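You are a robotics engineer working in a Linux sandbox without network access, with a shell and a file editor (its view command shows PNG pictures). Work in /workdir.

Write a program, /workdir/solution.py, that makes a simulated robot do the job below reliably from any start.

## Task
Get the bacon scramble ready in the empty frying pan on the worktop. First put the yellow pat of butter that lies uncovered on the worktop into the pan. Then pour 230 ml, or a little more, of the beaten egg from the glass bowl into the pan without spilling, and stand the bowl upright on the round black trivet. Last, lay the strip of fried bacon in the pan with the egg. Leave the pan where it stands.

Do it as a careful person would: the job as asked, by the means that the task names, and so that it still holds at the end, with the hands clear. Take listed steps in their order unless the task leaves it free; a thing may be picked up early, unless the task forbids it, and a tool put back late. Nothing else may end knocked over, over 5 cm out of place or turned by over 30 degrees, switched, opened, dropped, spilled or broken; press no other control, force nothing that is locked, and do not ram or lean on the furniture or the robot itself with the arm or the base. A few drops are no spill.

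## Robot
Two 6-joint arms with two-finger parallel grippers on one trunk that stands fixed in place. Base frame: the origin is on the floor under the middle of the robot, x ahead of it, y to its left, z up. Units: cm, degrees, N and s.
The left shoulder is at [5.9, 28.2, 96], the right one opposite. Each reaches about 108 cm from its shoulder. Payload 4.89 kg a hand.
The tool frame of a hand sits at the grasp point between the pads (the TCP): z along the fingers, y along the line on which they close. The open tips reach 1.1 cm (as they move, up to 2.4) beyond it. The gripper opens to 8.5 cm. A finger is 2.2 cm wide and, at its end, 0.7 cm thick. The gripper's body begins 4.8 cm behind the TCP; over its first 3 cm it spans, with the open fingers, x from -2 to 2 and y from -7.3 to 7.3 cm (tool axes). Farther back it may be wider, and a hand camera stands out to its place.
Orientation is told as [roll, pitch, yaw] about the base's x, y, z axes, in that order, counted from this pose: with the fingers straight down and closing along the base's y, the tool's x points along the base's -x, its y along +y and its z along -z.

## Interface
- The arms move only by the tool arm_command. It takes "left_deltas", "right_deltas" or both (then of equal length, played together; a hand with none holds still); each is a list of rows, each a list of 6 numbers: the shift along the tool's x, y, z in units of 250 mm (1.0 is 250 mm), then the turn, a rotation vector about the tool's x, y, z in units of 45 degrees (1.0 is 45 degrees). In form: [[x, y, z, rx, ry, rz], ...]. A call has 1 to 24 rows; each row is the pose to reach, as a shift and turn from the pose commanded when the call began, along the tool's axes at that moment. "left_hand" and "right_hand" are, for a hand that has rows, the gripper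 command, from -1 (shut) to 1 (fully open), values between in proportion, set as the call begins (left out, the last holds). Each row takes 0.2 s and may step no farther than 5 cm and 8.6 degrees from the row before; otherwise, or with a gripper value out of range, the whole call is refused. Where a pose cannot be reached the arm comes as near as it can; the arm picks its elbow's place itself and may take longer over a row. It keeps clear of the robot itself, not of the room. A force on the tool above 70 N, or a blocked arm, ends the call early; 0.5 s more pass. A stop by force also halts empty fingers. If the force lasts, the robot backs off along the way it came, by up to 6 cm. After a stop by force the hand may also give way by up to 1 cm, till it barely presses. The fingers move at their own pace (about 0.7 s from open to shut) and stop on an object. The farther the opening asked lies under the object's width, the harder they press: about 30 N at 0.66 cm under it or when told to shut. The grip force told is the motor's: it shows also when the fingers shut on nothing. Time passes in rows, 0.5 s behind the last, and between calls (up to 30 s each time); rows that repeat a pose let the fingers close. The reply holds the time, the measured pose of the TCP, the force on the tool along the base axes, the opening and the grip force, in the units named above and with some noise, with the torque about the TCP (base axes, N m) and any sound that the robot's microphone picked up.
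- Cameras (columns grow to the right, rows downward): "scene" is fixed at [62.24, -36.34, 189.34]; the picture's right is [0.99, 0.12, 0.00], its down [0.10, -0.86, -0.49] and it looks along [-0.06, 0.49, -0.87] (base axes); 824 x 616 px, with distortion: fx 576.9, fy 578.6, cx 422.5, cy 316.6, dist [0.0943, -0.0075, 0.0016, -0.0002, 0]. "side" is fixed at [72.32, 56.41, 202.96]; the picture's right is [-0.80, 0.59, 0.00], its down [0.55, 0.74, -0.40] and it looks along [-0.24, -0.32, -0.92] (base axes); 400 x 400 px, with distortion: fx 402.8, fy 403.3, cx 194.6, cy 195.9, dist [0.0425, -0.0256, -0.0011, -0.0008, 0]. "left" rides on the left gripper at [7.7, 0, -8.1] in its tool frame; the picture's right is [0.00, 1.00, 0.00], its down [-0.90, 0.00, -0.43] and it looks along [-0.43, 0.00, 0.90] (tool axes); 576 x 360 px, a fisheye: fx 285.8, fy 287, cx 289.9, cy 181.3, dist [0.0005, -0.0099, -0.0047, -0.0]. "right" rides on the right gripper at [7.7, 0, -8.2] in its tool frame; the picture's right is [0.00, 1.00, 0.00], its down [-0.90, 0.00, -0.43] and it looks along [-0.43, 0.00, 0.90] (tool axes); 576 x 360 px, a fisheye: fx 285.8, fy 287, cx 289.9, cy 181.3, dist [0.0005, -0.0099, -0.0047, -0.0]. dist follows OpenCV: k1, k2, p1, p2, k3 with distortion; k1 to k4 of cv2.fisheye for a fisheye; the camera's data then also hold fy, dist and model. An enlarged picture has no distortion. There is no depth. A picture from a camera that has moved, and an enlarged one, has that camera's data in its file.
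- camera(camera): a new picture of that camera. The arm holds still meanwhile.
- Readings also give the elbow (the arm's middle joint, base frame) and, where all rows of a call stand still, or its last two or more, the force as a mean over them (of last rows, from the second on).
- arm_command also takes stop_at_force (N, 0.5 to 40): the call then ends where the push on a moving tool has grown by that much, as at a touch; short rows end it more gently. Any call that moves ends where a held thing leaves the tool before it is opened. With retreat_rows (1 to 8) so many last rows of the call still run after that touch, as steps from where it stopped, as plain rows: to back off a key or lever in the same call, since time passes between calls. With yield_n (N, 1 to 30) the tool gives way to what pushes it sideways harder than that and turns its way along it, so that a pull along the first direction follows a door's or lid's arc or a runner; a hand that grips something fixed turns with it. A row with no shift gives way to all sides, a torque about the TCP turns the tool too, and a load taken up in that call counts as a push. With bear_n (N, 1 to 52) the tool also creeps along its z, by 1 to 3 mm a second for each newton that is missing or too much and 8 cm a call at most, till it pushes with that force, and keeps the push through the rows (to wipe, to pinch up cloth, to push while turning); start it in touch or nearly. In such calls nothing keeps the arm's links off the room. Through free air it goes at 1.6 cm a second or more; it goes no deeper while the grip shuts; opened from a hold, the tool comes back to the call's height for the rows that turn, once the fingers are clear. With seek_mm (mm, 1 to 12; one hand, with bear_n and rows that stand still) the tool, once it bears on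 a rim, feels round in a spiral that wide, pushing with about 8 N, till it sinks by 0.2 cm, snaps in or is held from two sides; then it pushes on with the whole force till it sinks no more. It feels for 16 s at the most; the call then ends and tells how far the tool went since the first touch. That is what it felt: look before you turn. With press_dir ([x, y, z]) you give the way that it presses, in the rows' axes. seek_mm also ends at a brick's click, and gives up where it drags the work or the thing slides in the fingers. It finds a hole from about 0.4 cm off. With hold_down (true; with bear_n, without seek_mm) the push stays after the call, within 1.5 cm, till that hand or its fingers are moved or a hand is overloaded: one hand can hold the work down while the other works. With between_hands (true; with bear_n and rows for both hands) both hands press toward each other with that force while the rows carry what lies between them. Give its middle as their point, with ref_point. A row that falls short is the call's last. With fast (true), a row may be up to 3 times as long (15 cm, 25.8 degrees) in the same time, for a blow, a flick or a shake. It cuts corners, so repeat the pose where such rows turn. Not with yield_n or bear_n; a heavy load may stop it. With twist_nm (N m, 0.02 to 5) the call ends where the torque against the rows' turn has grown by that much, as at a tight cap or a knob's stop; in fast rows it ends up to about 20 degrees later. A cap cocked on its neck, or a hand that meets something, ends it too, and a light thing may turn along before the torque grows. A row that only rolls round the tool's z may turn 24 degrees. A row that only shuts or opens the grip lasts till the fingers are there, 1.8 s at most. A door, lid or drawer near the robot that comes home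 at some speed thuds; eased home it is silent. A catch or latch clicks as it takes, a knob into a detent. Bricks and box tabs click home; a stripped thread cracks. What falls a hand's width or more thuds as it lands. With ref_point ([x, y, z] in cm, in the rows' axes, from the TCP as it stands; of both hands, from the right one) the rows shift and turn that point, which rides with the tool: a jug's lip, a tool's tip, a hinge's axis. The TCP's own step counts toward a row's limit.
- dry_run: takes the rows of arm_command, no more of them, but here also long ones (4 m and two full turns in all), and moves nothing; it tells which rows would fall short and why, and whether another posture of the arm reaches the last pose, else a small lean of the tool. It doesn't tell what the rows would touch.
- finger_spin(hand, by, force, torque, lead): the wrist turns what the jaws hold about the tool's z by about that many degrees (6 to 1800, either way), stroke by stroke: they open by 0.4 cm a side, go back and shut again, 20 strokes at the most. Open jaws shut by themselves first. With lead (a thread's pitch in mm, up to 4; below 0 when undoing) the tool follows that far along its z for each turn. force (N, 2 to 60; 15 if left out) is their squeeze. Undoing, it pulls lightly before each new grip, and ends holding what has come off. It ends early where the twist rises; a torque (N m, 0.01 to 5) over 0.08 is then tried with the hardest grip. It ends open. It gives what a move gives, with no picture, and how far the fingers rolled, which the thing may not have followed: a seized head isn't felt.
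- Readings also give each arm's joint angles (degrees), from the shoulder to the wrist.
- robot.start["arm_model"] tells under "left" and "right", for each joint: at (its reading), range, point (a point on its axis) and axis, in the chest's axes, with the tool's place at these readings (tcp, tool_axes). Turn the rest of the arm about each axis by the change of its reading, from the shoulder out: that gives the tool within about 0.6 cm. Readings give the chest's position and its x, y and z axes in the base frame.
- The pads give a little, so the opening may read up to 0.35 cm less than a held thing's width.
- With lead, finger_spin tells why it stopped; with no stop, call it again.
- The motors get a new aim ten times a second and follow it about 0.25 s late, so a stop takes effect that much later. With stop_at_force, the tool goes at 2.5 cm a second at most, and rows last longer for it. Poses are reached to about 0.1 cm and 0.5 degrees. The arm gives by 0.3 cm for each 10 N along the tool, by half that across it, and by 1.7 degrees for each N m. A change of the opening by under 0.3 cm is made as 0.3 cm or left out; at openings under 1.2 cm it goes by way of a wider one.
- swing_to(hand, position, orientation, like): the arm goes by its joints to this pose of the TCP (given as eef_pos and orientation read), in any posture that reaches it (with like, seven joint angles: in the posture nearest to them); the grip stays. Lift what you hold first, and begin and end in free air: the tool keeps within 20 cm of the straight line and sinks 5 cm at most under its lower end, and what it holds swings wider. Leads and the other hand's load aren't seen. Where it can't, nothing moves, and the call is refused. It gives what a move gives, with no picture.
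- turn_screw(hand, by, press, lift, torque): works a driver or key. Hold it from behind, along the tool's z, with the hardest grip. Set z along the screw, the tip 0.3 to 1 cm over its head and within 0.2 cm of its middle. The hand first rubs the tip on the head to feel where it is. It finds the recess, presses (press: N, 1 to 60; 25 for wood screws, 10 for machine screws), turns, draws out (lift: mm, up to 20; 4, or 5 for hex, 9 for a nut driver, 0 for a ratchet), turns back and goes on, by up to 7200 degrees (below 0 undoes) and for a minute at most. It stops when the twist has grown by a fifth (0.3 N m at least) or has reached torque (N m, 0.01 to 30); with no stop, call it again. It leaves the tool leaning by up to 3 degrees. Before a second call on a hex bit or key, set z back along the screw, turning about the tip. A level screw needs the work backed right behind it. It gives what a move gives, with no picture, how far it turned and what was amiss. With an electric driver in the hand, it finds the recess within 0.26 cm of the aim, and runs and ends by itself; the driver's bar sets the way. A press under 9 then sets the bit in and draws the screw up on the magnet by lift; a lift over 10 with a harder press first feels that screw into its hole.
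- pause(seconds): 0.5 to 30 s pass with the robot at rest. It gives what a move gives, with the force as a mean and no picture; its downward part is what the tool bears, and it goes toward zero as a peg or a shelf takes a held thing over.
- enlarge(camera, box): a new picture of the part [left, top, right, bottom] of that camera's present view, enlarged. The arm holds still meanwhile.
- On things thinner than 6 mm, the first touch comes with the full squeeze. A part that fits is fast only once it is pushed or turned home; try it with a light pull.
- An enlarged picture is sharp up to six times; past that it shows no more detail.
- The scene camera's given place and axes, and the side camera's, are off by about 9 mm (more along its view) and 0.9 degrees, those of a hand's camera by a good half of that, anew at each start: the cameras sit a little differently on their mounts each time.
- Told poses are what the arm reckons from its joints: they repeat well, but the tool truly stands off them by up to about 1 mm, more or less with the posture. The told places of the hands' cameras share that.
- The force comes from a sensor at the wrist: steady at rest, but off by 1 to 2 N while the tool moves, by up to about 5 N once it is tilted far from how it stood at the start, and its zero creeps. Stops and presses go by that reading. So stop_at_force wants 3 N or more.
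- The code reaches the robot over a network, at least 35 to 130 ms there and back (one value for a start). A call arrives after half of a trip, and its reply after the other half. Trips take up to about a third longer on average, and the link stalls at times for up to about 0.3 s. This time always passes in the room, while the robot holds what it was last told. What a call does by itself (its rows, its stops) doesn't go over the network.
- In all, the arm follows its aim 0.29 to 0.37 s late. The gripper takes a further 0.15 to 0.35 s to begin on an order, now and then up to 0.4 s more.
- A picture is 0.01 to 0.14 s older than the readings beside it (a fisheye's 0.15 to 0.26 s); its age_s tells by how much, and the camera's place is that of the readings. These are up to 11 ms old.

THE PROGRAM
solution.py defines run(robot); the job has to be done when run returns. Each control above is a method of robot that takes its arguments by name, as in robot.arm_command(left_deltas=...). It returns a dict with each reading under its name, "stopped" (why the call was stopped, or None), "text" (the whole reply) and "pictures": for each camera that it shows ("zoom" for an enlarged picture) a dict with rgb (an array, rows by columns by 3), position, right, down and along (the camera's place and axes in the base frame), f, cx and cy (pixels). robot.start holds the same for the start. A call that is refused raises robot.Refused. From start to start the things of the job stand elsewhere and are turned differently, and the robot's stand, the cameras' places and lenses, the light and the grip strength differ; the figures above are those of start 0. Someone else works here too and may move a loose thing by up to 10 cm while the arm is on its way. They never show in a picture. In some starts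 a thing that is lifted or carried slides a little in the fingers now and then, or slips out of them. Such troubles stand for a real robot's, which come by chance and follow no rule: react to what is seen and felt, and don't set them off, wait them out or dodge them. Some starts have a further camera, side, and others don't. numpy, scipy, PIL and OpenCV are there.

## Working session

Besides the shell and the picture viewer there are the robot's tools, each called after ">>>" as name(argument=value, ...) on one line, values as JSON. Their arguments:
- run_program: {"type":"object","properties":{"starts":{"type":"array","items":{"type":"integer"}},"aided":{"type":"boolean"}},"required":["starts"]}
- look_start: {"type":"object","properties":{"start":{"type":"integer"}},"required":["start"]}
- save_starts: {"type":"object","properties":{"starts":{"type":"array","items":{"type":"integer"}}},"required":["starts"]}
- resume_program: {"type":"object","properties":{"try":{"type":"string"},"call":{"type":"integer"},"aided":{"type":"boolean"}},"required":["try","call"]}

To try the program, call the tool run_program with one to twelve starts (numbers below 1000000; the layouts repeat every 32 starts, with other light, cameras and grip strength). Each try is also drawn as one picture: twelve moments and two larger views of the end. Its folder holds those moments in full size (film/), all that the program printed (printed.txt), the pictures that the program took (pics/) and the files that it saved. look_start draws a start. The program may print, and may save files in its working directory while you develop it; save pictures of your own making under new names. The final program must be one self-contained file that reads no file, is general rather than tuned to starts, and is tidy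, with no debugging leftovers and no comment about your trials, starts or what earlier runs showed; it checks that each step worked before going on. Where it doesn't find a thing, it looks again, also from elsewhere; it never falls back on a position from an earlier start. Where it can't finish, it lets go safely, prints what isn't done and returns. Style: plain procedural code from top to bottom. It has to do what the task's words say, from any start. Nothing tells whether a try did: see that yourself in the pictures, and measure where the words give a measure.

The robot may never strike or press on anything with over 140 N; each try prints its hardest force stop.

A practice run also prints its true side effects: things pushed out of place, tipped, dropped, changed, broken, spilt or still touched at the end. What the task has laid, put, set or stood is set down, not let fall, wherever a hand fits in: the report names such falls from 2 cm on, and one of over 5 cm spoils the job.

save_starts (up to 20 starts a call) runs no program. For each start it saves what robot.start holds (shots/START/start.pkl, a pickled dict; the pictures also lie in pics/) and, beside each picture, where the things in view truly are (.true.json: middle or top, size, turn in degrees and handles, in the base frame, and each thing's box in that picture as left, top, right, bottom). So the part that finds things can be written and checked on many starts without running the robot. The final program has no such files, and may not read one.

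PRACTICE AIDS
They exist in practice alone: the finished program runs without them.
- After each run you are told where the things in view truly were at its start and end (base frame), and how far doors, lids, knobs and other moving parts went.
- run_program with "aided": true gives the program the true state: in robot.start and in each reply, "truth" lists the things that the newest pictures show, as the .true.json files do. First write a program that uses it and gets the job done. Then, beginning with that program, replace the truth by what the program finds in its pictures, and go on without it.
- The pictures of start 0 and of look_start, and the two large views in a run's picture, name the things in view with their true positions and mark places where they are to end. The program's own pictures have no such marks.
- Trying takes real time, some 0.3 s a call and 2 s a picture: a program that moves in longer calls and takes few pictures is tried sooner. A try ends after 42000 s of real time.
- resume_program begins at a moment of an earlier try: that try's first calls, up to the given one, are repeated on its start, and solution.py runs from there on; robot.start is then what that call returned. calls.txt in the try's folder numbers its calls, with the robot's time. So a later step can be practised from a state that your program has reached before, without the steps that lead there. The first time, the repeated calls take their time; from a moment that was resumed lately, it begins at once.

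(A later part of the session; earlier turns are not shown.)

```bash
cd /workdir; mkdir -p dev; cat > dev/tab.py <<'E'
import json,pickle,glob,numpy as np
for i in range(40):
    s=pickle.load(open(f'shots/{i}/start.pkl','rb'))
    T={}
    for c in ['scene','left','right','side']:
        try: d=json.load(open(f'shots/{i}/pics/000_{c}.true.json'))
        except: continue
        for t in d['things']:
            n=t['name']+('_top' if 'top' in t else '')
            T.setdefault(n,t)
    print(i,list(s['pictures']),'L',s['left_eef_pos'],'R',s['right_eef_pos'],'cam',s['pictures']['scene']['position'],s['pictures']['scene']['rgb'].shape, s['chest position'])
    for n,t in T.items():
        print('    ',n,{k:v for k,v in t.items() if k not in('name','box','tilt')})
E
python3 dev/tab.py | cut -c1-220 | head -170
```

```text
0 ['scene', 'right', 'left', 'side'] L [48.33, 28.38, 122.72] R [37.79, -8.86, 122.61] cam [ 62.24 -36.34 189.34] (616, 824, 3) [0.01, -0.0, 96.0]
     pat of butter {'centre': [58.0, 0.0, 91.7], 'corners': [[59.7, -1.4, 91.5], [59.4, 1.8, 91.5], [56.3, 1.4, 91.4], [56.6, -1.8, 91.4]], 'top_z': 92.4}
     pan_top {'top': [63.3, 37.9, 91.4], 'size': [16.4, 16.4], 'yaw': 121.0}
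     glass mixing bowl {'centre': [78.0, 10.0, 94.8], 'size': [15.4, 15.4, 7.5], 'yaw': -90.0, 'foot_top_z': [91.0, 98.5]}
     frying pan {'centre': [58.4, 46.1, 95.2], 'size': [45.3, 26.2, 8.3], 'yaw': 121.0, 'foot_top_z': [91.0, 99.3], 'handles': [[50.5, 59.4, 97.8]]}
     trivet_top {'top': [52.3, -18.6, 92.8], 'size': [12.2, 12.2], 'yaw': 87.0}
     strip of fried bacon {'centre': [51.6, 8.8, 91.3], 'size': [15.6, 3.4, 0.6], 'yaw': -47.0, 'foot_top_z': [90.8, 91.7]}
     trivet {'centre': [52.3, -18.6, 91.9], 'size': [18.0, 18.0, 1.8], 'yaw': 87.0, 'foot_top_z': [91.0, 92.8]}
1 ['scene', 'right', 'left', 'side'] L [40.03, 25.39, 127.75] R [38.63, -3.7, 118.45] cam [ 55.19  94.2  179.33] (616, 824, 3) [-0.01, 0.0, 96.0]
     pat of butter {'centre': [53.0, 0.0, 91.7], 'corners': [[54.7, -1.4, 91.5], [54.4, 1.8, 91.5], [51.3, 1.4, 91.4], [51.6, -1.8, 91.4]], 'top_z': 92.4}
     pan_top {'top': [62.4, 40.6, 91.4], 'size': [16.4, 16.4], 'yaw': 88.0}
     glass mixing bowl {'centre': [74.9, 12.3, 94.8], 'size': [15.4, 15.4, 7.5], 'yaw': -178.0, 'foot_top_z': [91.0, 98.5]}
     frying pan {'centre': [62.7, 50.1, 95.2], 'size': [45.3, 26.2, 8.3], 'yaw': 88.0, 'foot_top_z': [91.0, 99.3], 'handles': [[63.2, 65.6, 97.8]]}
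     trivet_top {'top': [46.8, -27.7, 92.8], 'size': [12.2, 12.2], 'yaw': -180.0}
     strip of fried bacon {'centre': [43.4, 13.6, 91.3], 'size': [15.6, 3.4, 0.6], 'yaw': -60.0, 'foot_top_z': [90.8, 91.7]}
     trivet {'centre': [46.8, -27.7, 91.9], 'size': [18.0, 18.0, 1.8], 'yaw': -180.0, 'foot_top_z': [91.0, 92.8]}
2 ['scene', 'right', 'left', 'side'] L [53.36, 34.22, 120.6] R [37.08, -11.41, 125.61] cam [ 60.54 -56.23 171.  ] (616, 824, 3) [0.0, 0.0, 96.0]
     pat of butter {'centre': [53.0, -5.0, 91.7], 'corners': [[54.7, -6.4, 91.5], [54.4, -3.2, 91.5], [51.3, -3.6, 91.4], [51.6, -6.8, 91.4]], 'top_z': 92.4}
     pan_top {'top': [51.7, 34.4, 91.4], 'size': [16.4, 16.4], 'yaw': 90.0}
     glass mixing bowl {'centre': [73.0, 5.0, 94.8], 'size': [15.4, 15.4, 7.5], 'yaw': -90.0, 'foot_top_z': [91.0, 98.5]}
     frying pan {'centre': [51.7, 44.0, 95.2], 'size': [45.3, 26.2, 8.3], 'yaw': 90.0, 'foot_top_z': [91.0, 99.3], 'handles': [[51.6, 59.4, 97.8]]}
     trivet_top {'top': [46.1, -20.8, 92.8], 'size': [12.2, 12.2], 'yaw': -125.0}
     strip of fried bacon {'centre': [56.1, 6.0, 91.3], 'size': [15.6, 3.4, 0.6], 'yaw': -39.0, 'foot_top_z': [90.8, 91.7]}
     trivet {'centre': [46.1, -20.8, 91.9], 'size': [18.0, 18.0, 1.8], 'yaw': -125.0, 'foot_top_z': [91.0, 92.8]}
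     toaster browning dial {'centre': [81.7, 43.5, 94.8], 'handles': [[81.6, 43.5, 94.8]], 'moves': 'turns', 'axis': [1.0, 0.0, 0.0], 'pivot': [82.3, 43.5, 94.8], 'now': 100.0, 'shut_open': [0.0, 250.0]}
     toaster cancel button {'centre': [82.0, 49.5, 94.8], 'handles': [[81.9, 49.5, 94.8]], 'moves': 'slides', 'axis': [1.0, 0.0, 0.0], 'now': -0.0, 'shut_open': [0.0, 0.2]}
     toaster lever {'centre': [92.6, 46.5, 103.6], 'handles': [[80.7, 46.5, 107.3]], 'moves': 'slides', 'axis': [0.0, 0.0, -1.0], 'now': -0.0, 'shut_open': [0.0, 7.6]}
3 ['scene', 'right', 'left', 'side'] L [54.91, 39.62, 122.45] R [46.76, -7.94, 118.36] cam [ 61.59 -70.74 206.45] (616, 824, 3) [-0.01, 0.01, 96.0]
     pat of butter {'centre': [58.0, 5.0, 91.7], 'corners': [[59.7, 3.5, 91.5], [59.4, 6.8, 91.5], [56.3, 6.4, 91.4], [56.6, 3.2, 91.4]], 'top_z': 92.4}
     pan_top {'top': [68.0, 40.0, 91.4], 'size': [16.4, 16.4], 'yaw': 90.0}
     glass mixing bowl {'centre': [83.4, 17.1, 94.8], 'size': [15.4, 15.4, 7.5], 'yaw': -96.0, 'foot_top_z': [91.0, 98.5]}
     frying pan {'centre': [68.0, 49.5, 95.2], 'size': [45.3, 26.2, 8.3], 'yaw': 90.0, 'foot_top_z': [91.0, 99.3], 'handles': [[68.0, 65.0, 97.8]]}
     trivet_top {'top': [58.2, -21.2, 92.8], 'size': [12.2, 12.2], 'yaw': -86.0}
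     strip of fried bacon {'centre': [46.7, 35.8, 91.3], 'size': [15.6, 3.4, 0.6], 'yaw': 89.0, 'foot_top_z': [90.8, 91.7]}
     trivet {'centre': [58.2, -21.2, 91.9], 'size': [18.0, 18.0, 1.8], 'yaw': -86.0, 'foot_top_z': [91.0, 92.8]}
     slice of thick bread {'centre': [79.5, -21.0, 93.8], 'corners': [[84.1, -25.3, 94.2], [83.4, -16.2, 94.2], [74.5, -16.9, 94.1], [75.0, -25.8, 94.1]], 'top_z': 94.9}
     whisk {'centre': [80.0, 0.1, 93.0], 'size': [25.7, 5.9, 5.6], 'yaw': 159.0, 'foot_top_z': [88.9, 97.0], 'handles': [[85.2, -1.9, 92.4]]}
     toaster browning dial {'centre': [86.7, 53.5, 94.8], 'handles': [[86.6, 53.5, 94.8]], 'moves': 'turns', 'axis': [1.0, 0.0, 0.0], 'pivot': [87.3, 53.5, 94.8], 'now': 100.0, 'shut_open': [0.0, 250.0]}
4 ['scene', 'right', 'left', 'side'] L [33.55, 19.49, 131.05] R [44.78, -15.63, 124.09] cam [ 80.51 -71.34 170.38] (616, 824, 3) [-0.01, 0.0, 95.98]
     pat of butter {'centre': [58.0, -5.0, 91.7], 'corners': [[59.7, -6.5, 91.5], [59.4, -3.2, 91.5], [56.3, -3.6, 91.4], [56.6, -6.8, 91.4]], 'top_z': 92.4}
     pan_top {'top': [68.0, 30.0, 91.4], 'size': [16.4, 16.4], 'yaw': 90.0}
     glass mixing bowl {'centre': [78.0, 5.0, 94.8], 'size': [15.4, 15.4, 7.5], 'yaw': -90.0, 'foot_top_z': [91.0, 98.5]}
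     frying pan {'centre': [68.0, 39.5, 95.2], 'size': [45.3, 26.2, 8.3], 'yaw': 90.0, 'foot_top_z': [91.0, 99.3], 'handles': [[68.0, 55.0, 97.8]]}
     trivet_top {'top': [51.4, -39.1, 92.8], 'size': [12.2, 12.2], 'yaw': -161.0}
     strip of fried bacon {'centre': [47.8, -2.3, 91.3], 'size': [15.6, 3.4, 0.6], 'yaw': -46.0, 'foot_top_z': [90.8, 91.7]}
     trivet {'centre': [51.4, -39.1, 91.9], 'size': [18.0, 18.0, 1.8], 'yaw': -161.0, 'foot_top_z': [91.0, 92.8]}
5 ['scene', 'right', 'left', 'side'] L [41.02, 23.75, 128.38] R [38.1, -7.31, 127.18] cam [ 18.31  86.3  173.49] (616, 824, 3) [-0.0, -0.01, 96.0]
     pat of butter {'centre': [53.0, -5.0, 91.7], 'corners': [[54.7, -6.5, 91.5], [54.4, -3.2, 91.5], [51.3, -3.6, 91.4], [51.6, -6.8, 91.4]], 'top_z': 92.4}
     pan_top {'top': [58.4, 38.2, 91.4], 'size': [16.4, 16.4], 'yaw': 91.0}
     glass mixing bowl {'centre': [79.5, 14.8, 94.8], 'size': [15.4, 15.4, 7.5], 'yaw': -10.0, 'foot_top_z': [91.0, 98.5]}
     frying pan {'centre': [58.3, 47.7, 95.2], 'size': [45.3, 26.2, 8.3], 'yaw': 91.0, 'foot_top_z': [91.0, 99.3], 'handles': [[58.0, 63.2, 97.8]]}
     trivet_top {'top': [47.5, -23.3, 92.8], 'size': [12.2, 12.2], 'yaw': -177.0}
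     strip of fried bacon {'centre': [46.4, -9.7, 91.3], 'size': [15.6, 3.4, 0.6], 'yaw': -6.0, 'foot_top_z': [90.8, 91.7]}
     trivet {'centre': [47.5, -23.3, 91.9], 'size': [18.0, 18.0, 1.8], 'yaw': -177.0, 'foot_top_z': [91.0, 92.8]}
6 ['scene', 'right', 'left', 'side'] L [47.58, 38.21, 124.1] R [38.53, -4.53, 129.05] cam [ 71.38 -77.41 208.8 ] (616, 824, 3) [0.0, -0.0, 96.0]
     pat of butter {'centre': [58.0, 0.0, 91.7], 'corners': [[59.7, -1.5, 91.5], [59.4, 1.8, 91.5], [56.3, 1.4, 91.4], [56.6, -1.8, 91.4]], 'top_z': 92.4}
     pan_top {'top': [61.3, 41.2, 91.4], 'size': [16.4, 16.4], 'yaw': 74.0}
     glass mixing bowl {'centre': [78.0, 10.0, 94.8], 'size': [15.4, 15.4, 7.5], 'yaw': -90.0, 'foot_top_z': [91.0, 98.5]}
     frying pan {'centre': [63.9, 50.4, 95.2], 'size': [45.3, 26.2, 8.3], 'yaw': 74.0, 'foot_top_z': [91.0, 99.3], 'handles': [[68.0, 65.3, 97.8]]}
     trivet_top {'top': [54.1, -27.4, 92.8], 'size': [12.2, 12.2], 'yaw': -132.0}
     strip of fried bacon {'centre': [50.7, 12.1, 91.3], 'size': [15.6, 3.4, 0.6], 'yaw': 166.0, 'foot_top_z': [90.8, 91.7]}
7 ['scene', 'right', 'left', 'side'] L [41.51, 22.81, 126.24] R [45.57, -12.98, 122.09] cam [ 78.08 -63.94 157.49] (616, 824, 3) [-0.0, 0.0, 95.99]
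     pat of butter {'centre': [58.0, -5.0, 91.7], 'corners': [[59.7, -6.5, 91.5], [59.4, -3.2, 91.5], [56.3, -3.6, 91.4], [56.6, -6.8, 91.4]], 'top_z': 92.4}
     pan_top {'top': [68.0, 31.1, 91.4], 'size': [16.4, 16.4], 'yaw': 179.0}
     glass mixing bowl {'centre': [78.0, 5.0, 94.8], 'size': [15.4, 15.4, 7.5], 'yaw': -90.0, 'foot_top_z': [91.0, 98.5]}
     frying pan {'centre': [58.5, 31.3, 95.2], 'size': [45.3, 26.2, 8.3], 'yaw': 179.0, 'foot_top_z': [91.0, 99.3], 'handles': [[43.0, 31.6, 97.8]]}
     trivet_top {'top': [49.4, -19.9, 92.8], 'size': [12.2, 12.2], 'yaw': 91.0}
     strip of fried bacon {'centre': [57.9, 6.1, 91.3], 'size': [15.6, 3.4, 0.6], 'yaw': 63.0, 'foot_top_z': [90.8, 91.7]}
     trivet {'centre': [49.4, -19.9, 91.9], 'size': [18.0, 18.0, 1.8], 'yaw': 91.0, 'foot_top_z': [91.0, 92.8]}
8 ['scene', 'right', 'left', 'side'] L [41.75, 22.45, 127.88] R [43.8, -18.22, 123.78] cam [ 59.71 -55.07 188.88] (616, 824, 3) [-0.0, 0.0, 95.99]
     pat of butter {'centre': [53.0, -5.0, 91.7], 'corners': [[54.7, -6.4, 91.5], [54.4, -3.2, 91.5], [51.3, -3.6, 91.4], [51.6, -6.8, 91.4]], 'top_z': 92.4}
     pan_top {'top': [59.2, 35.7, 91.4], 'size': [16.4, 16.4], 'yaw': 100.0}
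     glass mixing bowl {'centre': [75.4, 9.2, 94.8], 'size': [15.4, 15.4, 7.5], 'yaw': 95.0, 'foot_top_z': [91.0, 98.5]}
     frying pan {'centre': [57.6, 45.1, 95.2], 'size': [45.3, 26.2, 8.3], 'yaw': 100.0, 'foot_top_z': [91.0, 99.3], 'handles': [[55.0, 60.4, 97.8]]}
     trivet_top {'top': [49.7, -35.6, 92.8], 'size': [12.2, 12.2], 'yaw': -12.0}
     strip of fried bacon {'centre': [42.3, -4.9, 91.3], 'size': [15.6, 3.4, 0.6], 'yaw': 107.0, 'foot_top_z': [90.8, 91.7]}
     trivet {'centre': [49.7, -35.6, 91.9], 'size': [18.0, 18.0, 1.8], 'yaw': -12.0, 'foot_top_z': [91.0, 92.8]}
     slice of thick bread {'centre': [74.5, -31.0, 93.8], 'corners': [[79.1, -35.3, 94.2], [78.4, -26.2, 94.2], [69.5, -26.8, 94.1], [70.0, -35.8, 94.1]], 'top_z': 94.9}
9 ['scene', 'right', 'left', 'side'] L [43.02, 35.91, 121.81] R [38.78, -1.95, 118.45] cam [ 50.66 -75.75 215.68] (616, 824, 3) [0.0, -0.01, 96.0]
     pat of butter {'centre': [53.0, 5.0, 91.7], 'corners': [[54.7, 3.5, 91.5], [54.4, 6.8, 91.5], [51.3, 6.4, 91.4], [51.6, 3.2, 91.4]], 'top_z': 92.4}
     pan_top {'top': [50.3, 44.9, 91.4], 'size': [16.4, 16.4], 'yaw': 60.0}
     glass mixing bowl {'centre': [71.0, 17.2, 94.8], 'size': [15.4, 15.4, 7.5], 'yaw': -86.0, 'foot_top_z': [91.0, 98.5]}
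     frying pan {'centre': [55.1, 53.2, 95.2], 'size': [45.3, 26.2, 8.3], 'yaw': 60.0, 'foot_top_z': [91.0, 99.3], 'handles': [[62.8, 66.5, 97.8]]}
     trivet_top {'top': [44.4, -31.7, 92.8], 'size': [12.2, 12.2], 'yaw': -79.0}
     strip of fried bacon {'centre': [42.7, 5.5, 91.3], 'size': [15.6, 3.4, 0.6], 'yaw': 113.0, 'foot_top_z': [90.8, 91.7]}
     trivet {'centre': [44.4, -31.7, 91.9], 'size': [18.0, 18.0, 1.8], 'yaw': -79.0, 'foot_top_z': [91.0, 92.8]}
10 ['scene', 'right', 'left', 'side'] L [40.09, 25.36, 127.18] R [36.39, -13.51, 126.0] cam [ 69.43 -85.71 211.  ] (616, 824, 3) [-0.0, 0.01, 96.0]
     pat of butter {'centre': [58.0, 0.0, 91.7], 'corners': [[59.7, -1.4, 91.5], [59.4, 1.8, 91.5], [56.3, 1.4, 91.4], [56.6, -1.8, 91.4]], 'top_z': 92.4}
     pan_top {'top': [68.9, 40.2, 91.4], 'size': [16.4, 16.4], 'yaw': 91.0}
     glass mixing bowl {'centre': [72.4, 12.6, 94.8], 'size': [15.4, 15.4, 7.5], 'yaw': -88.0, 'foot_top_z': [91.0, 98.5]}
     frying pan {'centre': [68.8, 49.7, 95.2], 'size': [45.3, 26.2, 8.3], 'yaw': 91.0, 'foot_top_z': [91.0, 99.3], 'handles': [[68.6, 65.2, 97.8]]}
     trivet_top {'top': [50.1, -39.5, 92.8], 'size': [12.2, 12.2], 'yaw': 87.0}
     strip of fried bacon {'centre': [48.2, -5.4, 91.3], 'size': [15.6, 3.4, 0.6], 'yaw': 3.0, 'foot_top_z': [90.8, 91.7]}
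     trivet {'centre': [50.1, -39.5, 91.9], 'size': [18.0, 18.0, 1.8], 'yaw': 87.0, 'foot_top_z': [91.0, 92.8]}
11 ['scene', 'right', 'left', 'side'] L [46.13, 31.8, 122.65] R [37.55, -9.71, 127.22] cam [ 63.24 -32.85 190.16] (616, 824, 3) [-0.01, -0.01, 96.01]
     pat of butter {'centre': [58.0, 0.0, 91.7], 'corners': [[59.7, -1.4, 91.5], [59.4, 1.8, 91.5], [56.3, 1.4, 91.4], [56.6, -1.8, 91.4]], 'top_z': 92.4}
     pan_top {'top': [59.5, 40.5, 91.4], 'size': [16.4, 16.4], 'yaw': 63.0}
     glass mixing bowl {'centre': [76.5, 12.1, 94.8], 'size': [15.4, 15.4, 7.5], 'yaw': 93.0, 'foot_top_z': [91.0, 98.5]}
     frying pan {'centre': [63.9, 49.0, 95.2], 'size': [45.3, 26.2, 8.3], 'yaw': 63.0, 'foot_top_z': [91.0, 99.3], 'handles': [[70.9, 62.8, 97.8]]}
     trivet_top {'top': [51.9, -15.6, 92.8], 'size': [12.2, 12.2], 'yaw': -26.0}
     strip of fried bacon {'centre': [59.6, 12.1, 91.3], 'size': [15.6, 3.4, 0.6], 'yaw': 101.0, 'foot_top_z': [90.8, 91.7]}
     trivet {'centre': [51.9, -15.6, 91.9], 'size': [18.0, 18.0, 1.8], 'yaw': -26.0, 'foot_top_z': [91.0, 92.8]}
12 ['scene', 'right', 'left', 'side'] L [52.57, 32.08, 120.85] R [37.48, -9.72, 129.13] cam [ 76.61 -58.76 172.21] (616, 824, 3) [-0.0, -0.02, 96.0]
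     pat of butter {'centre': [53.0, 0.0, 91.7], 'corners': [[54.7, -1.5, 91.5], [54.4, 1.8, 91.5], [51.3, 1.4, 91.4], [51.6, -1.8, 91.4]], 'top_z': 92.4}
     pan_top {'top': [57.0, 43.2, 91.4], 'size': [16.4, 16.4], 'yaw': 98.0}
     glass mixing bowl {'centre': [76.5, 16.1, 94.8], 'size': [15.4, 15.4, 7.5], 'yaw': -72.0, 'foot_top_z': [91.0, 98.5]}
     frying pan {'centre': [55.6, 52.6, 95.2], 'size': [45.3, 26.2, 8.3], 'yaw': 98.0, 'foot_top_z': [91.0, 99.3], 'handles': [[53.3, 67.9, 97.8]]}
     trivet_top {'top': [53.9, -27.9, 92.8], 'size': [12.2, 12.2], 'yaw': -177.0}
     strip of fried bacon {'centre': [44.4, -10.5, 91.3], 'size': [15.6, 3.4, 0.6], 'yaw': -175.0, 'foot_top_z': [90.8, 91.7]}
     toaster browning dial {'centre': [81.7, 48.5, 94.8], 'handles': [[81.6, 48.5, 94.8]], 'moves': 'turns', 'axis': [1.0, 0.0, 0.0], 'pivot': [82.3, 48.5, 94.8], 'now': 100.0, 'shut_open': [0.0, 250.0]}
     trivet {'centre': [53.9, -27.9, 91.9], 'size': [18.0, 18.0, 1.8], 'yaw': -177.0, 'foot_top_z': [91.0, 92.8]}
13 ['scene', 'right', 'left', 'side'] L [42.98, 35.94, 124.66] R [38.65, -3.12, 118.41] cam [ 63.05 -39.24 186.18] (616, 824, 3) [-0.01, -0.01, 96.0]
     pat of butter {'centre': [58.0, 5.0, 91.7], 'corners': [[59.7, 3.5, 91.5], [59.4, 6.8, 91.5], [56.3, 6.4, 91.4], [56.6, 3.2, 91.4]], 'top_z': 92.4}
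     pan_top {'top': [54.6, 45.0, 91.4], 'size': [16.4, 16.4], 'yaw': 63.0}
     glass mixing bowl {'centre': [78.0, 15.0, 94.8], 'size': [15.4, 15.4, 7.5], 'yaw': -90.0, 'foot_top_z': [91.0, 98.5]}
     frying pan {'centre': [58.9, 53.5, 95.2], 'size': [45.3, 26.2, 8.3], 'yaw': 63.0, 'foot_top_z': [91.0, 99.3], 'handles': [[65.8, 67.3, 97.8]]}
     trivet_top {'top': [51.2, -18.0, 92.8], 'size': [12.2, 12.2], 'yaw': -85.0}
     strip of fried bacon {'centre': [48.0, 13.7, 91.3], 'size': [15.6, 3.4, 0.6], 'yaw': -102.0, 'foot_top_z': [90.8, 91.7]}
     trivet {'centre': [51.2, -18.0, 91.9], 'size': [18.0, 18.0, 1.8], 'yaw': -85.0, 'foot_top_z': [91.0, 92.8]}
14 ['scene', 'right', 'left', 'side'] L [43.1, 19.75, 127.03] R [36.91, -12.05, 127.05] cam [ 65.84 -72.98 171.5 ] (616, 824, 3) [-0.01, 0.01, 96.0]
     pat of butter {'centre': [53.0, -5.0, 91.7], 'corners': [[54.7, -6.5, 91.5], [54.4, -3.2, 91.5], [51.3, -3.6, 91.4], [51.6, -6.8, 91.4]], 'top_z': 92.4}
     pan_top {'top': [64.9, 40.2, 91.4], 'size': [16.4, 16.4], 'yaw': 175.0}
     glass mixing bowl {'centre': [75.9, 12.8, 94.8], 'size': [15.4, 15.4, 7.5], 'yaw': 124.0, 'foot_top_z': [91.0, 98.5]}
     frying pan {'centre': [55.4, 41.1, 95.2], 'size': [45.3, 26.2, 8.3], 'yaw': 175.0, 'foot_top_z': [91.0, 99.3], 'handles': [[40.0, 42.5, 97.8]]}
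     trivet_top {'top': [46.6, -34.7, 92.8], 'size': [12.2, 12.2], 'yaw': -12.0}
     strip of fried bacon {'centre': [51.6, -15.0, 91.3], 'size': [15.6, 3.4, 0.6], 'yaw': 115.0, 'foot_top_z': [90.8, 91.7]}
     trivet {'centre': [46.6, -34.7, 91.9], 'size': [18.0, 18.0, 1.8], 'yaw': -12.0, 'foot_top_z': [91.0, 92.8]}
15 ['scene', 'right', 'left', 'side'] L [51.06, 34.4, 123.8] R [38.17, -7.12, 127.2] cam [ 69.37 -67.57 184.28] (616, 824, 3) [-0.02, -0.0, 96.0]
     pat of butter {'centre': [58.0, 0.0, 91.7], 'corners': [[59.7, -1.5, 91.5], [59.4, 1.8, 91.5], [56.3, 1.4, 91.4], [56.6, -1.8, 91.4]], 'top_z': 92.4}
     pan_top {'top': [68.0, 35.0, 91.4], 'size': [16.4, 16.4], 'yaw': 90.0}
     glass mixing bowl {'centre': [78.0, 10.0, 94.8], 'size': [15.4, 15.4, 7.5], 'yaw': -90.0, 'foot_top_z': [91.0, 98.5]}
     frying pan {'centre': [68.0, 44.5, 95.2], 'size': [45.3, 26.2, 8.3], 'yaw': 90.0, 'foot_top_z': [91.0, 99.3], 'handles': [[68.0, 60.0, 97.8]]}
     trivet_top {'top': [51.8, -42.8, 92.8], 'size': [12.2, 12.2], 'yaw': -14.0}
     strip of fried bacon {'centre': [61.2, 10.4, 91.3], 'size': [15.6, 3.4, 0.6], 'yaw': 178.0, 'foot_top_z': [90.8, 91.7]}
16 ['scene', 'right', 'left', 'side'] L [47.67, 29.52, 121.64] R [45.39, -13.67, 121.47] cam [  71.58 -110.2   218.37] (616, 824, 3) [-0.0, -0.01, 96.01]
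     pat of butter {'centre': [58.0, -5.0, 91.7], 'corners': [[59.7, -6.4, 91.5], [59.4, -3.2, 91.5], [56.3, -3.6, 91.4], [56.6, -6.8, 91.4]], 'top_z': 92.4}
     pan_top {'top': [71.5, 35.8, 91.4], 'size': [16.4, 16.4], 'yaw': 93.0}
     glass mixing bowl {'centre': [78.0, 5.0, 94.8], 'size': [15.4, 15.4, 7.5], 'yaw': -90.0, 'foot_top_z': [91.0, 98.5]}
     frying pan {'centre': [71.1, 45.3, 95.2], 'size': [45.3, 26.2, 8.3], 'yaw': 93.0, 'foot_top_z': [91.0, 99.3], 'handles': [[70.3, 60.8, 97.8]]}
     trivet_top {'top': [51.1, -19.4, 92.8], 'size': [12.2, 12.2], 'yaw': -8.0}
     strip of fried bacon {'centre': [46.5, 8.9, 91.3], 'size': [15.6, 3.4, 0.6], 'yaw': 64.0, 'foot_top_z': [90.8, 91.7]}
     trivet {'centre': [51.1, -19.4, 91.9], 'size': [18.0, 18.0, 1.8], 'yaw': -8.0, 'foot_top_z': [91.0, 92.8]}
17 ['scene', 'right', 'left', 'side'] L [32.43, 21.3, 131.17] R [38.67, -3.18, 118.5] cam [  2.34 127.57 176.79] (616, 824, 3) [-0.01, 0.01, 96.01]
     pat of butter {'centre': [58.0, 5.0, 91.7], 'corners': [[59.7, 3.5, 91.5], [59.4, 6.8, 91.5], [56.3, 6.4, 91.4], [56.6, 3.2, 91.4]], 'top_z': 92.4}
     pan_top {'top': [68.0, 40.0, 91.4], 'size': [16.4, 16.4], 'yaw': 90.0}
     glass mixing bowl {'centre': [74.0, 16.7, 94.8], 'size': [15.4, 15.4, 7.5], 'yaw': -179.0, 'foot_top_z': [91.0, 98.5]}
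     frying pan {'centre': [68.0, 49.5, 95.2], 'size': [45.3, 26.2, 8.3], 'yaw': 90.0, 'foot_top_z': [91.0, 99.3], 'handles': [[68.0, 65.0, 97.8]]}
     trivet_top {'top': [53.8, -29.7, 92.8], 'size': [12.2, 12.2], 'yaw': 145.0}
     strip of fried bacon {'centre': [48.3, 13.7, 91.3], 'size': [15.6, 3.4, 0.6], 'yaw': 90.0, 'foot_top_z': [90.8, 91.7]}
     trivet {'centre': [53.8, -29.7, 91.9], 'size': [18.0, 18.0, 1.8], 'yaw': 145.0, 'foot_top_z': [91.0, 92.8]}
18 ['scene', 'right', 'left', 'side'] L [45.24, 39.69, 126.21] R [46.98, -6.71, 118.43] cam [ 64.15  87.86 184.23] (616, 824, 3) [-0.0, 0.01, 96.01]
     pat of butter {'centre': [53.0, 5.0, 91.7], 'corners': [[54.7, 3.5, 91.5], [54.4, 6.8, 91.5], [51.3, 6.4, 91.4], [51.6, 3.2, 91.4]], 'top_z': 92.4}
     pan_top {'top': [63.0, 40.0, 91.4], 'size': [16.4, 16.4], 'yaw': 90.0}
     glass mixing bowl {'centre': [73.0, 15.0, 94.8], 'size': [15.4, 15.4, 7.5], 'yaw': -90.0, 'foot_top_z': [91.0, 98.5]}
     frying pan {'centre': [63.0, 49.5, 95.2], 'size': [45.3, 26.2, 8.3], 'yaw': 90.0, 'foot_top_z': [91.0, 99.3], 'handles': [[63.0, 65.0, 97.8]]}
     trivet_top {'top': [46.1, -30.1, 92.8], 'size': [12.2, 12.2], 'yaw': -28.0}
     strip of fried bacon {'centre': [41.5, 15.0, 91.3], 'size': [15.6, 3.4, 0.6], 'yaw': -95.0, 'foot_top_z': [90.8, 91.7]}
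     trivet {'centre': [46.1, -30.1, 91.9], 'size': [18.0, 18.0, 1.8], 'yaw': -28.0, 'foot_top_z': [91.0, 92.8]}
     whisk {'centre': [75.0, 0.1, 93.0], 'size': [25.7, 5.9, 5.6], 'yaw': 159.0, 'foot_top_z': [88.9, 97.0], 'handles': [[80.2, -1.9, 92.4]]}
     slice of thick bread {'centre': [74.5, -21.0, 93.8], 'corners': [[79.1, -25.3, 94.2], [78.4, -16.2, 94.2], [69.5, -16.9, 94.1], [70.0, -25.8, 94.1]], 'top_z': 94.9}
     bread board {'centre': [75.0, -27.0, 91.8], 'size': [30.0, 20.0, 1.6], 'yaw': -90.0, 'foot_top_z': [91.0, 92.6]}
19 ['scene', 'right', 'left', 'side'] L [34.96, 16.85, 128.72] R [37.48, -10.19, 128.81] cam [ 44.88  98.9  168.11] (616, 824, 3) [0.01, 0.0, 95.99]
     pat of butter {'centre': [53.0, -5.0, 91.7], 'corners': [[54.7, -6.5, 91.5], [54.4, -3.2, 91.5], [51.3, -3.6, 91.4], [51.6, -6.8, 91.4]], 'top_z': 92.4}
     pan_top {'top': [63.3, 35.1, 91.4], 'size': [16.4, 16.4], 'yaw': 85.0}
     glass mixing bowl {'centre': [67.6, 8.0, 94.8], 'size': [15.4, 15.4, 7.5], 'yaw': 170.0, 'foot_top_z': [91.0, 98.5]}
     frying pan {'centre': [64.2, 44.6, 95.2], 'size': [45.3, 26.2, 8.3], 'yaw': 85.0, 'foot_top_z': [91.0, 99.3], 'handles': [[65.7, 60.0, 97.8]]}
     trivet_top {'top': [46.3, -43.4, 92.8], 'size': [12.2, 12.2], 'yaw': -21.0}
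     strip of fried bacon {'centre': [48.0, 9.5, 91.3], 'size': [15.6, 3.4, 0.6], 'yaw': -161.0, 'foot_top_z': [90.8, 91.7]}
20 ['scene', 'right', 'left', 'side'] L [39.25, 26.64, 129.53] R [38.1, -7.22, 123.55] cam [ 12.21 120.04 187.83] (616, 824, 3) [-0.01, -0.02, 96.01]
     pat of butter {'centre': [53.0, 5.0, 91.7], 'corners': [[54.7, 3.5, 91.5], [54.4, 6.8, 91.5], [51.3, 6.4, 91.4], [51.6, 3.2, 91.4]], 'top_z': 92.4}Traceback (most recent call last):
  File "/workdir/dev/tab.py", line 11, in <module>
    print(i,list(s['pictures']),'L',s['left_eef_pos'],'R',s['right_eef_pos'],'cam',s['pictures']['scene']['position'],s['pictures']['scene']['rgb'].shape, s['chest position'])
    ~~~~~^^^^^^^^^^^^^^^^^^^^^^^^^^^^^^^^^^^^^^^^^^^^^^^^^^^^^^^^^^^^^^^^^^^^^^^^^^^^^^^^^^^^^^^^^^^^^^^^^^^^^^^^^^^^^^^^^^^^^^^^^^^^^^^^^^^^^^^^^^^^^^^^^^^^^^^^^^^^^^^^^^^^^^
BrokenPipeError: [Errno 32] Broken pipe
```

```bash
cd /workdir; cat > dev/mont.py <<'E'
import sys,cv2,numpy as np
def mont(files,out,cols,w,labels=None):
    ims=[]
    for k,f in enumerate(files):
        im=cv2.imread(f) if isinstance(f,str) else f
        if im is None: im=np.zeros((10,10,3),np.uint8)
        im=cv2.resize(im,(w,int(im.shape[0]*w/im.shape[1])),interpolation=cv2.INTER_AREA if w<im.shape[1] else cv2.INTER_CUBIC)
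        cv2.putText(im,str(labels[k]) if labels else (f[-30:] if isinstance(f,str) else str(k)),(4,16),0,0.5,(0,255,255),1)
        ims.append(im)
    h=max(i.shape[0] for i in ims)
    rows=(len(ims)+cols-1)//cols
    M=np.zeros((rows*h,cols*w,3),np.uint8)
    for k,im in enumerate(ims):
        M[k//cols*h:k//cols*h+im.shape[0],k%cols*w:k%cols*w+w]=im
    cv2.imwrite(out,M)
if __name__=='__main__':
    mont(sys.argv[4:],sys.argv[1],int(sys.argv[2]),int(sys.argv[3]))
E
python3 dev/mont.py dev/m0.jpg 3 640 shots/{1,2,3,4,5,6,7,8,9}/pics/000_scene.png
```

```text
(no output)
```

View /workdir/dev/m0.jpg

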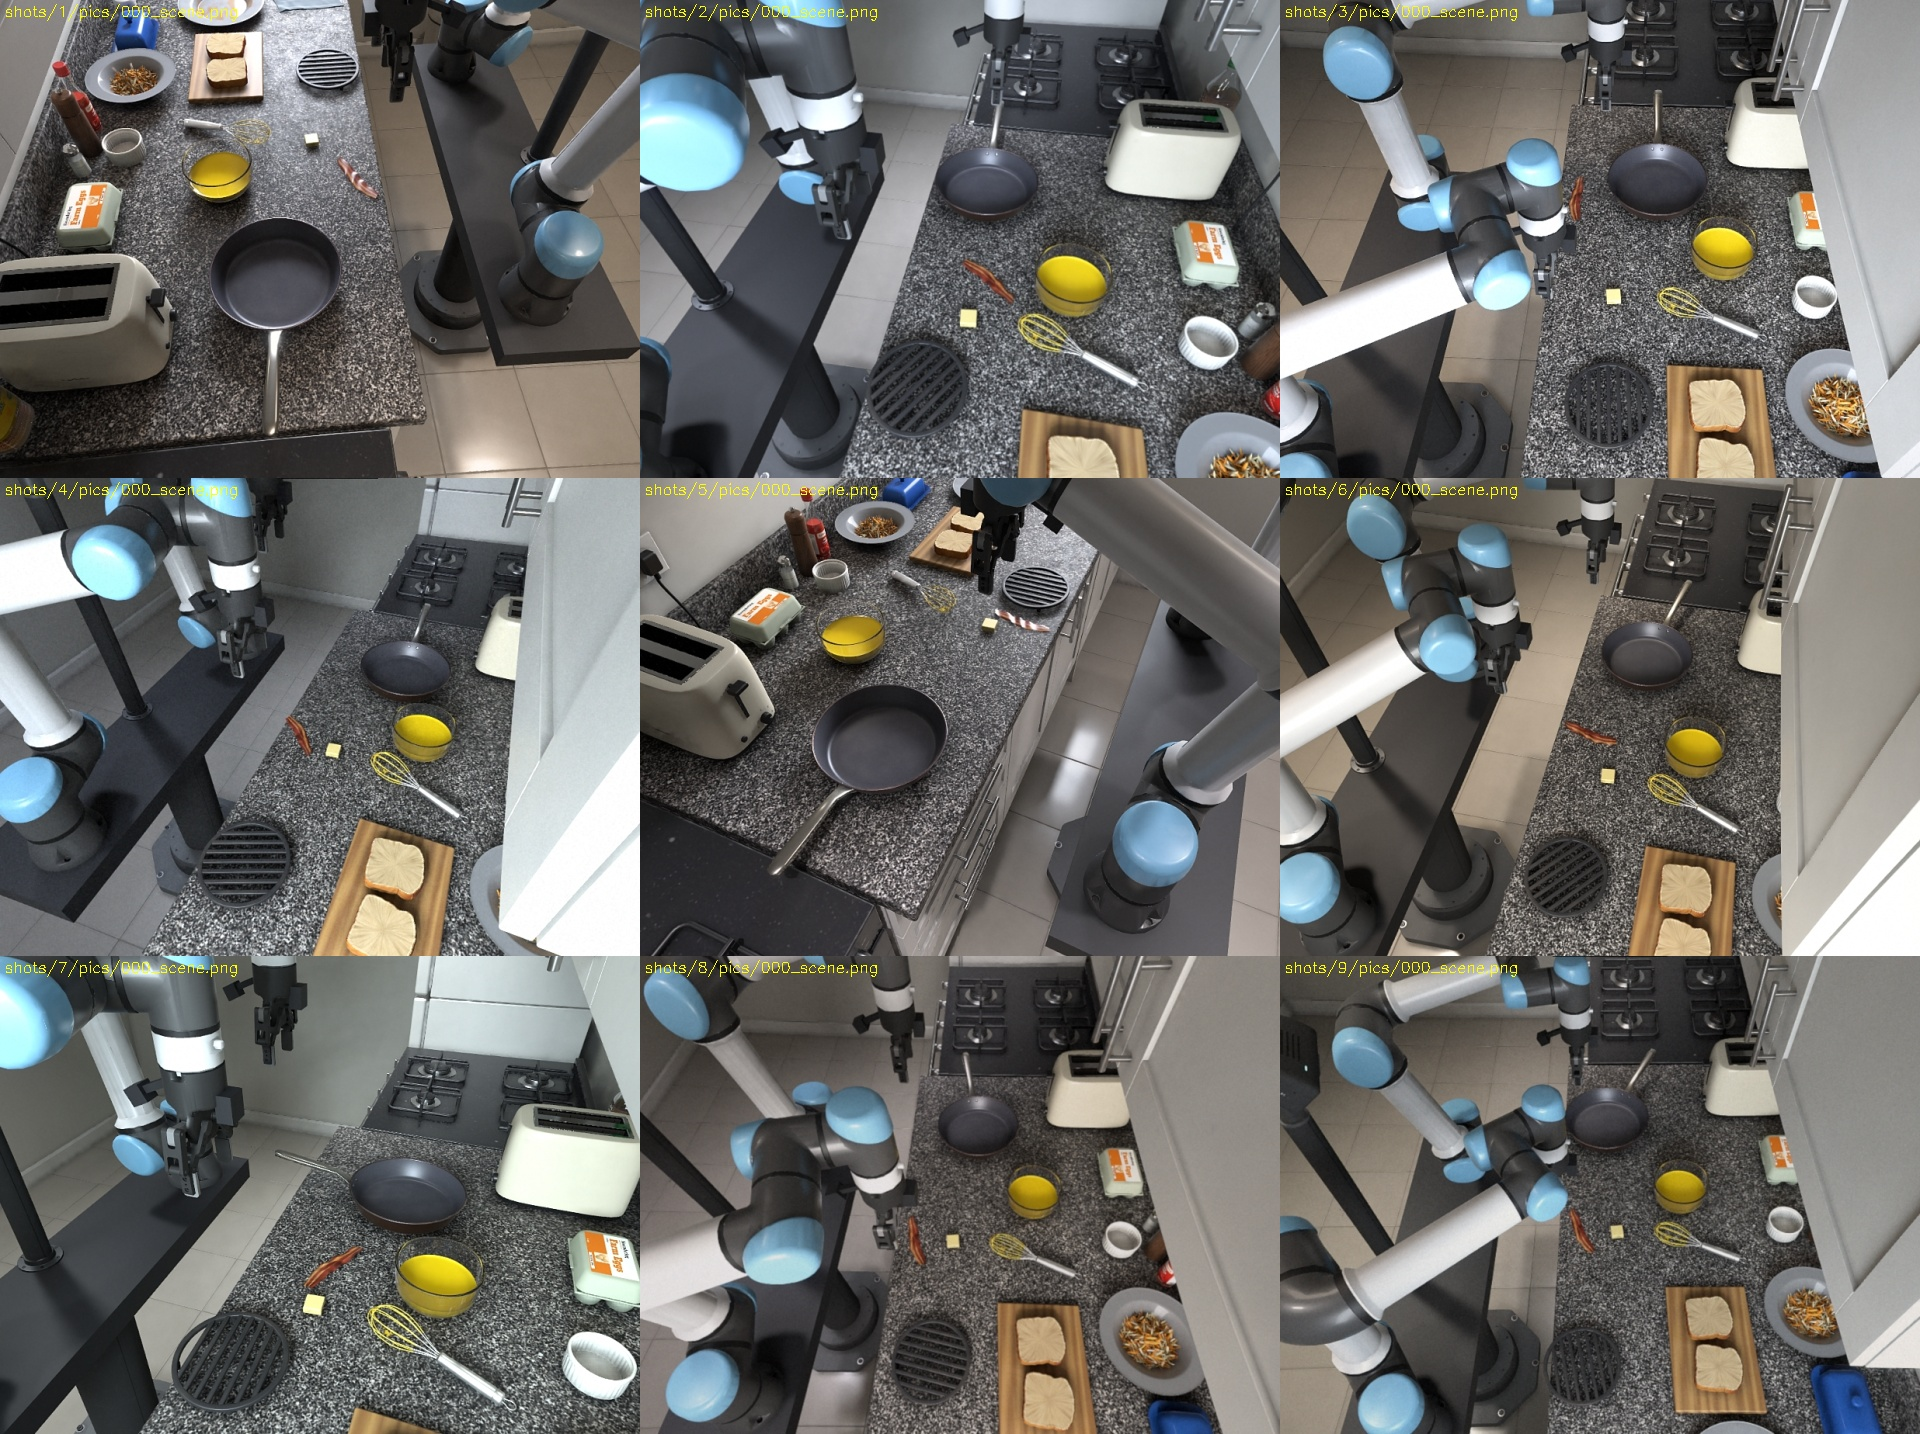

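```bash
cd /workdir; cat > dev/tab.py <<'E'
import json,pickle,glob,numpy as np
def truth(i):
    T={}
    for c in ['scene','left','right','side']:
        try: d=json.load(open(f'/workdir/shots/{i}/pics/000_{c}.true.json'))
        except: continue
        for t in d['things']:
            n=t['name']+('_top' if 'top' in t else '')
            T.setdefault(n,t)
    return T
if __name__=='__main__':
  for i in range(40):
    s=pickle.load(open(f'shots/{i}/start.pkl','rb'))
    T=truth(i)
    f=lambda n,k='centre':tuple(T[n][k][:2])+(T[n].get('yaw'),) if n in T else None
    print(i,len(s['pictures']),'but',f('pat of butter')[:2],'pan',f('pan_top','top'),'bowl',f('glass mixing bowl')[:2],'triv',f('trivet_top','top')[:2],'bac',f('strip of fried bacon'),T['glass mixing bowl']['size'],T['glass mixing bowl']['foot_top_z'][0])
E
python3 dev/tab.py; python3 dev/mont.py dev/m0.jpg 4 480 shots/{10,11,12,13,14,15,16,17,18,19,20,21}/pics/000_scene.png;  python3 dev/mont.py dev/m1.jpg 3 576 shots/{1,2,3,4,5,7}/pics/000_{left,right}.png
```

```text
0 4 but (58.0, 0.0) pan (63.3, 37.9, 121.0) bowl (78.0, 10.0) triv (52.3, -18.6) bac (51.6, 8.8, -47.0) [15.4, 15.4, 7.5] 91.0
1 4 but (53.0, 0.0) pan (62.4, 40.6, 88.0) bowl (74.9, 12.3) triv (46.8, -27.7) bac (43.4, 13.6, -60.0) [15.4, 15.4, 7.5] 91.0
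2 4 but (53.0, -5.0) pan (51.7, 34.4, 90.0) bowl (73.0, 5.0) triv (46.1, -20.8) bac (56.1, 6.0, -39.0) [15.4, 15.4, 7.5] 91.0
3 4 but (58.0, 5.0) pan (68.0, 40.0, 90.0) bowl (83.4, 17.1) triv (58.2, -21.2) bac (46.7, 35.8, 89.0) [15.4, 15.4, 7.5] 91.0
4 4 but (58.0, -5.0) pan (68.0, 30.0, 90.0) bowl (78.0, 5.0) triv (51.4, -39.1) bac (47.8, -2.3, -46.0) [15.4, 15.4, 7.5] 91.0
5 4 but (53.0, -5.0) pan (58.4, 38.2, 91.0) bowl (79.5, 14.8) triv (47.5, -23.3) bac (46.4, -9.7, -6.0) [15.4, 15.4, 7.5] 91.0
6 4 but (58.0, 0.0) pan (61.3, 41.2, 74.0) bowl (78.0, 10.0) triv (54.1, -27.4) bac (50.7, 12.1, 166.0) [15.4, 15.4, 7.5] 91.0
7 4 but (58.0, -5.0) pan (68.0, 31.1, 179.0) bowl (78.0, 5.0) triv (49.4, -19.9) bac (57.9, 6.1, 63.0) [15.4, 15.4, 7.5] 91.0
8 4 but (53.0, -5.0) pan (59.2, 35.7, 100.0) bowl (75.4, 9.2) triv (49.7, -35.6) bac (42.3, -4.9, 107.0) [15.4, 15.4, 7.5] 91.0
9 4 but (53.0, 5.0) pan (50.3, 44.9, 60.0) bowl (71.0, 17.2) triv (44.4, -31.7) bac (42.7, 5.5, 113.0) [15.4, 15.4, 7.5] 91.0
10 4 but (58.0, 0.0) pan (68.9, 40.2, 91.0) bowl (72.4, 12.6) triv (50.1, -39.5) bac (48.2, -5.4, 3.0) [15.4, 15.4, 7.5] 91.0
11 4 but (58.0, 0.0) pan (59.5, 40.5, 63.0) bowl (76.5, 12.1) triv (51.9, -15.6) bac (59.6, 12.1, 101.0) [15.4, 15.4, 7.5] 91.0
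12 4 but (53.0, 0.0) pan (57.0, 43.2, 98.0) bowl (76.5, 16.1) triv (53.9, -27.9) bac (44.4, -10.5, -175.0) [15.4, 15.4, 7.5] 91.0
13 4 but (58.0, 5.0) pan (54.6, 45.0, 63.0) bowl (78.0, 15.0) triv (51.2, -18.0) bac (48.0, 13.7, -102.0) [15.4, 15.4, 7.5] 91.0
14 4 but (53.0, -5.0) pan (64.9, 40.2, 175.0) bowl (75.9, 12.8) triv (46.6, -34.7) bac (51.6, -15.0, 115.0) [15.4, 15.4, 7.5] 91.0
15 4 but (58.0, 0.0) pan (68.0, 35.0, 90.0) bowl (78.0, 10.0) triv (51.8, -42.8) bac (61.2, 10.4, 178.0) [15.4, 15.4, 7.5] 91.0
16 4 but (58.0, -5.0) pan (71.5, 35.8, 93.0) bowl (78.0, 5.0) triv (51.1, -19.4) bac (46.5, 8.9, 64.0) [15.4, 15.4, 7.5] 91.0
17 4 but (58.0, 5.0) pan (68.0, 40.0, 90.0) bowl (74.0, 16.7) triv (53.8, -29.7) bac (48.3, 13.7, 90.0) [15.4, 15.4, 7.5] 91.0
18 4 but (53.0, 5.0) pan (63.0, 40.0, 90.0) bowl (73.0, 15.0) triv (46.1, -30.1) bac (41.5, 15.0, -95.0) [15.4, 15.4, 7.5] 91.0
19 4 but (53.0, -5.0) pan (63.3, 35.1, 85.0) bowl (67.6, 8.0) triv (46.3, -43.4) bac (48.0, 9.5, -161.0) [15.4, 15.4, 7.5] 91.0
20 4 but (53.0, 5.0) pan (63.0, 40.0, 90.0) bowl (85.7, 26.2) triv (49.0, -13.2) bac (43.4, 5.8, -46.0) [15.4, 15.4, 7.5] 91.0
21 4 but (53.0, -5.0) pan (63.0, 30.0, 90.0) bowl (73.0, 5.0) triv (44.4, -21.9) bac (54.3, 1.4, -174.0) [15.4, 15.4, 7.5] 91.0
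22 4 but (58.0, 0.0) pan (68.0, 35.0, 90.0) bowl (78.0, 10.0) triv (52.1, -40.5) bac (49.5, 11.3, -100.0) [15.4, 15.4, 7.5] 91.0
23 4 but (58.0, 0.0) pan (68.6, 38.5, 83.0) bowl (78.0, 10.0) triv (56.2, -24.9) bac (59.4, 10.6, 13.0) [15.4, 15.4, 7.5] 91.0
24 4 but (58.0, -5.0) pan (60.2, 29.8, 102.0) bowl (86.0, 15.8) triv (56.3, -34.7) bac (50.2, 4.4, -153.0) [15.4, 15.4, 7.5] 91.0
25 4 but (53.0, -5.0) pan (63.0, 30.0, 90.0) bowl (73.2, 7.0) triv (47.2, -40.4) bac (40.1, -9.4, 79.0) [15.4, 15.4, 7.5] 91.0
26 4 but (58.0, 5.0) pan (68.0, 40.0, 90.0) bowl (72.3, 17.4) triv (49.2, -14.1) bac (48.9, 7.8, 78.0) [15.4, 15.4, 7.5] 91.0
27 4 but (58.0, 0.0) pan (72.0, 42.3, 178.0) bowl (78.0, 10.0) triv (52.6, -33.9) bac (50.8, 15.3, 92.0) [15.4, 15.4, 7.5] 91.0
28 4 but (53.0, 5.0) pan (63.0, 40.0, 90.0) bowl (73.0, 15.0) triv (51.8, -33.7) bac (51.4, 18.3, 144.0) [15.4, 15.4, 7.5] 91.0
29 4 but (58.0, 0.0) pan (59.7, 38.2, 100.0) bowl (78.0, 10.0) triv (53.0, -13.2) bac (49.7, 12.0, -122.0) [15.4, 15.4, 7.5] 91.0
30 4 but (53.0, 0.0) pan (66.4, 38.4, -175.0) bowl (73.0, 10.0) triv (50.6, -26.9) bac (48.0, 13.8, -159.0) [15.4, 15.4, 7.5] 91.0
31 4 but (48.0, 0.0) pan (62.1, 37.7, 89.0) bowl (72.0, 13.0) triv (43.1, -14.1) bac (46.6, 8.4, -146.0) [15.4, 15.4, 7.5] 91.0
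32 4 but (58.0, 0.0) pan (63.3, 37.9, 121.0) bowl (78.0, 10.0) triv (52.3, -18.6) bac (51.6, 8.8, -47.0) [15.4, 15.4, 7.5] 91.0
33 4 but (53.0, 0.0) pan (62.4, 40.6, 88.0) bowl (74.9, 12.3) triv (46.8, -27.7) bac (43.4, 13.6, -60.0) [15.4, 15.4, 7.5] 91.0
34 4 but (53.0, -5.0) pan (51.7, 34.4, 90.0) bowl (73.0, 5.0) triv (46.1, -20.8) bac (56.1, 6.0, -39.0) [15.4, 15.4, 7.5] 91.0
35 4 but (58.0, 5.0) pan (68.0, 40.0, 90.0) bowl (83.4, 17.1) triv (58.2, -21.2) bac (46.7, 35.8, 89.0) [15.4, 15.4, 7.5] 91.0
36 4 but (58.0, -5.0) pan (68.0, 30.0, 90.0) bowl (78.0, 5.0) triv (51.4, -39.1) bac (47.8, -2.3, -46.0) [15.4, 15.4, 7.5] 91.0
37 4 but (53.0, -5.0) pan (58.4, 38.2, 91.0) bowl (79.5, 14.8) triv (47.5, -23.3) bac (46.4, -9.7, -6.0) [15.4, 15.4, 7.5] 91.0
38 4 but (58.0, 0.0) pan (61.3, 41.2, 74.0) bowl (78.0, 10.0) triv (54.1, -27.4) bac (50.7, 12.1, 166.0) [15.4, 15.4, 7.5] 91.0
39 4 but (58.0, -5.0) pan (68.0, 31.1, 179.0) bowl (78.0, 5.0) triv (49.4, -19.9) bac (57.9, 6.1, 63.0) [15.4, 15.4, 7.5] 91.0
```

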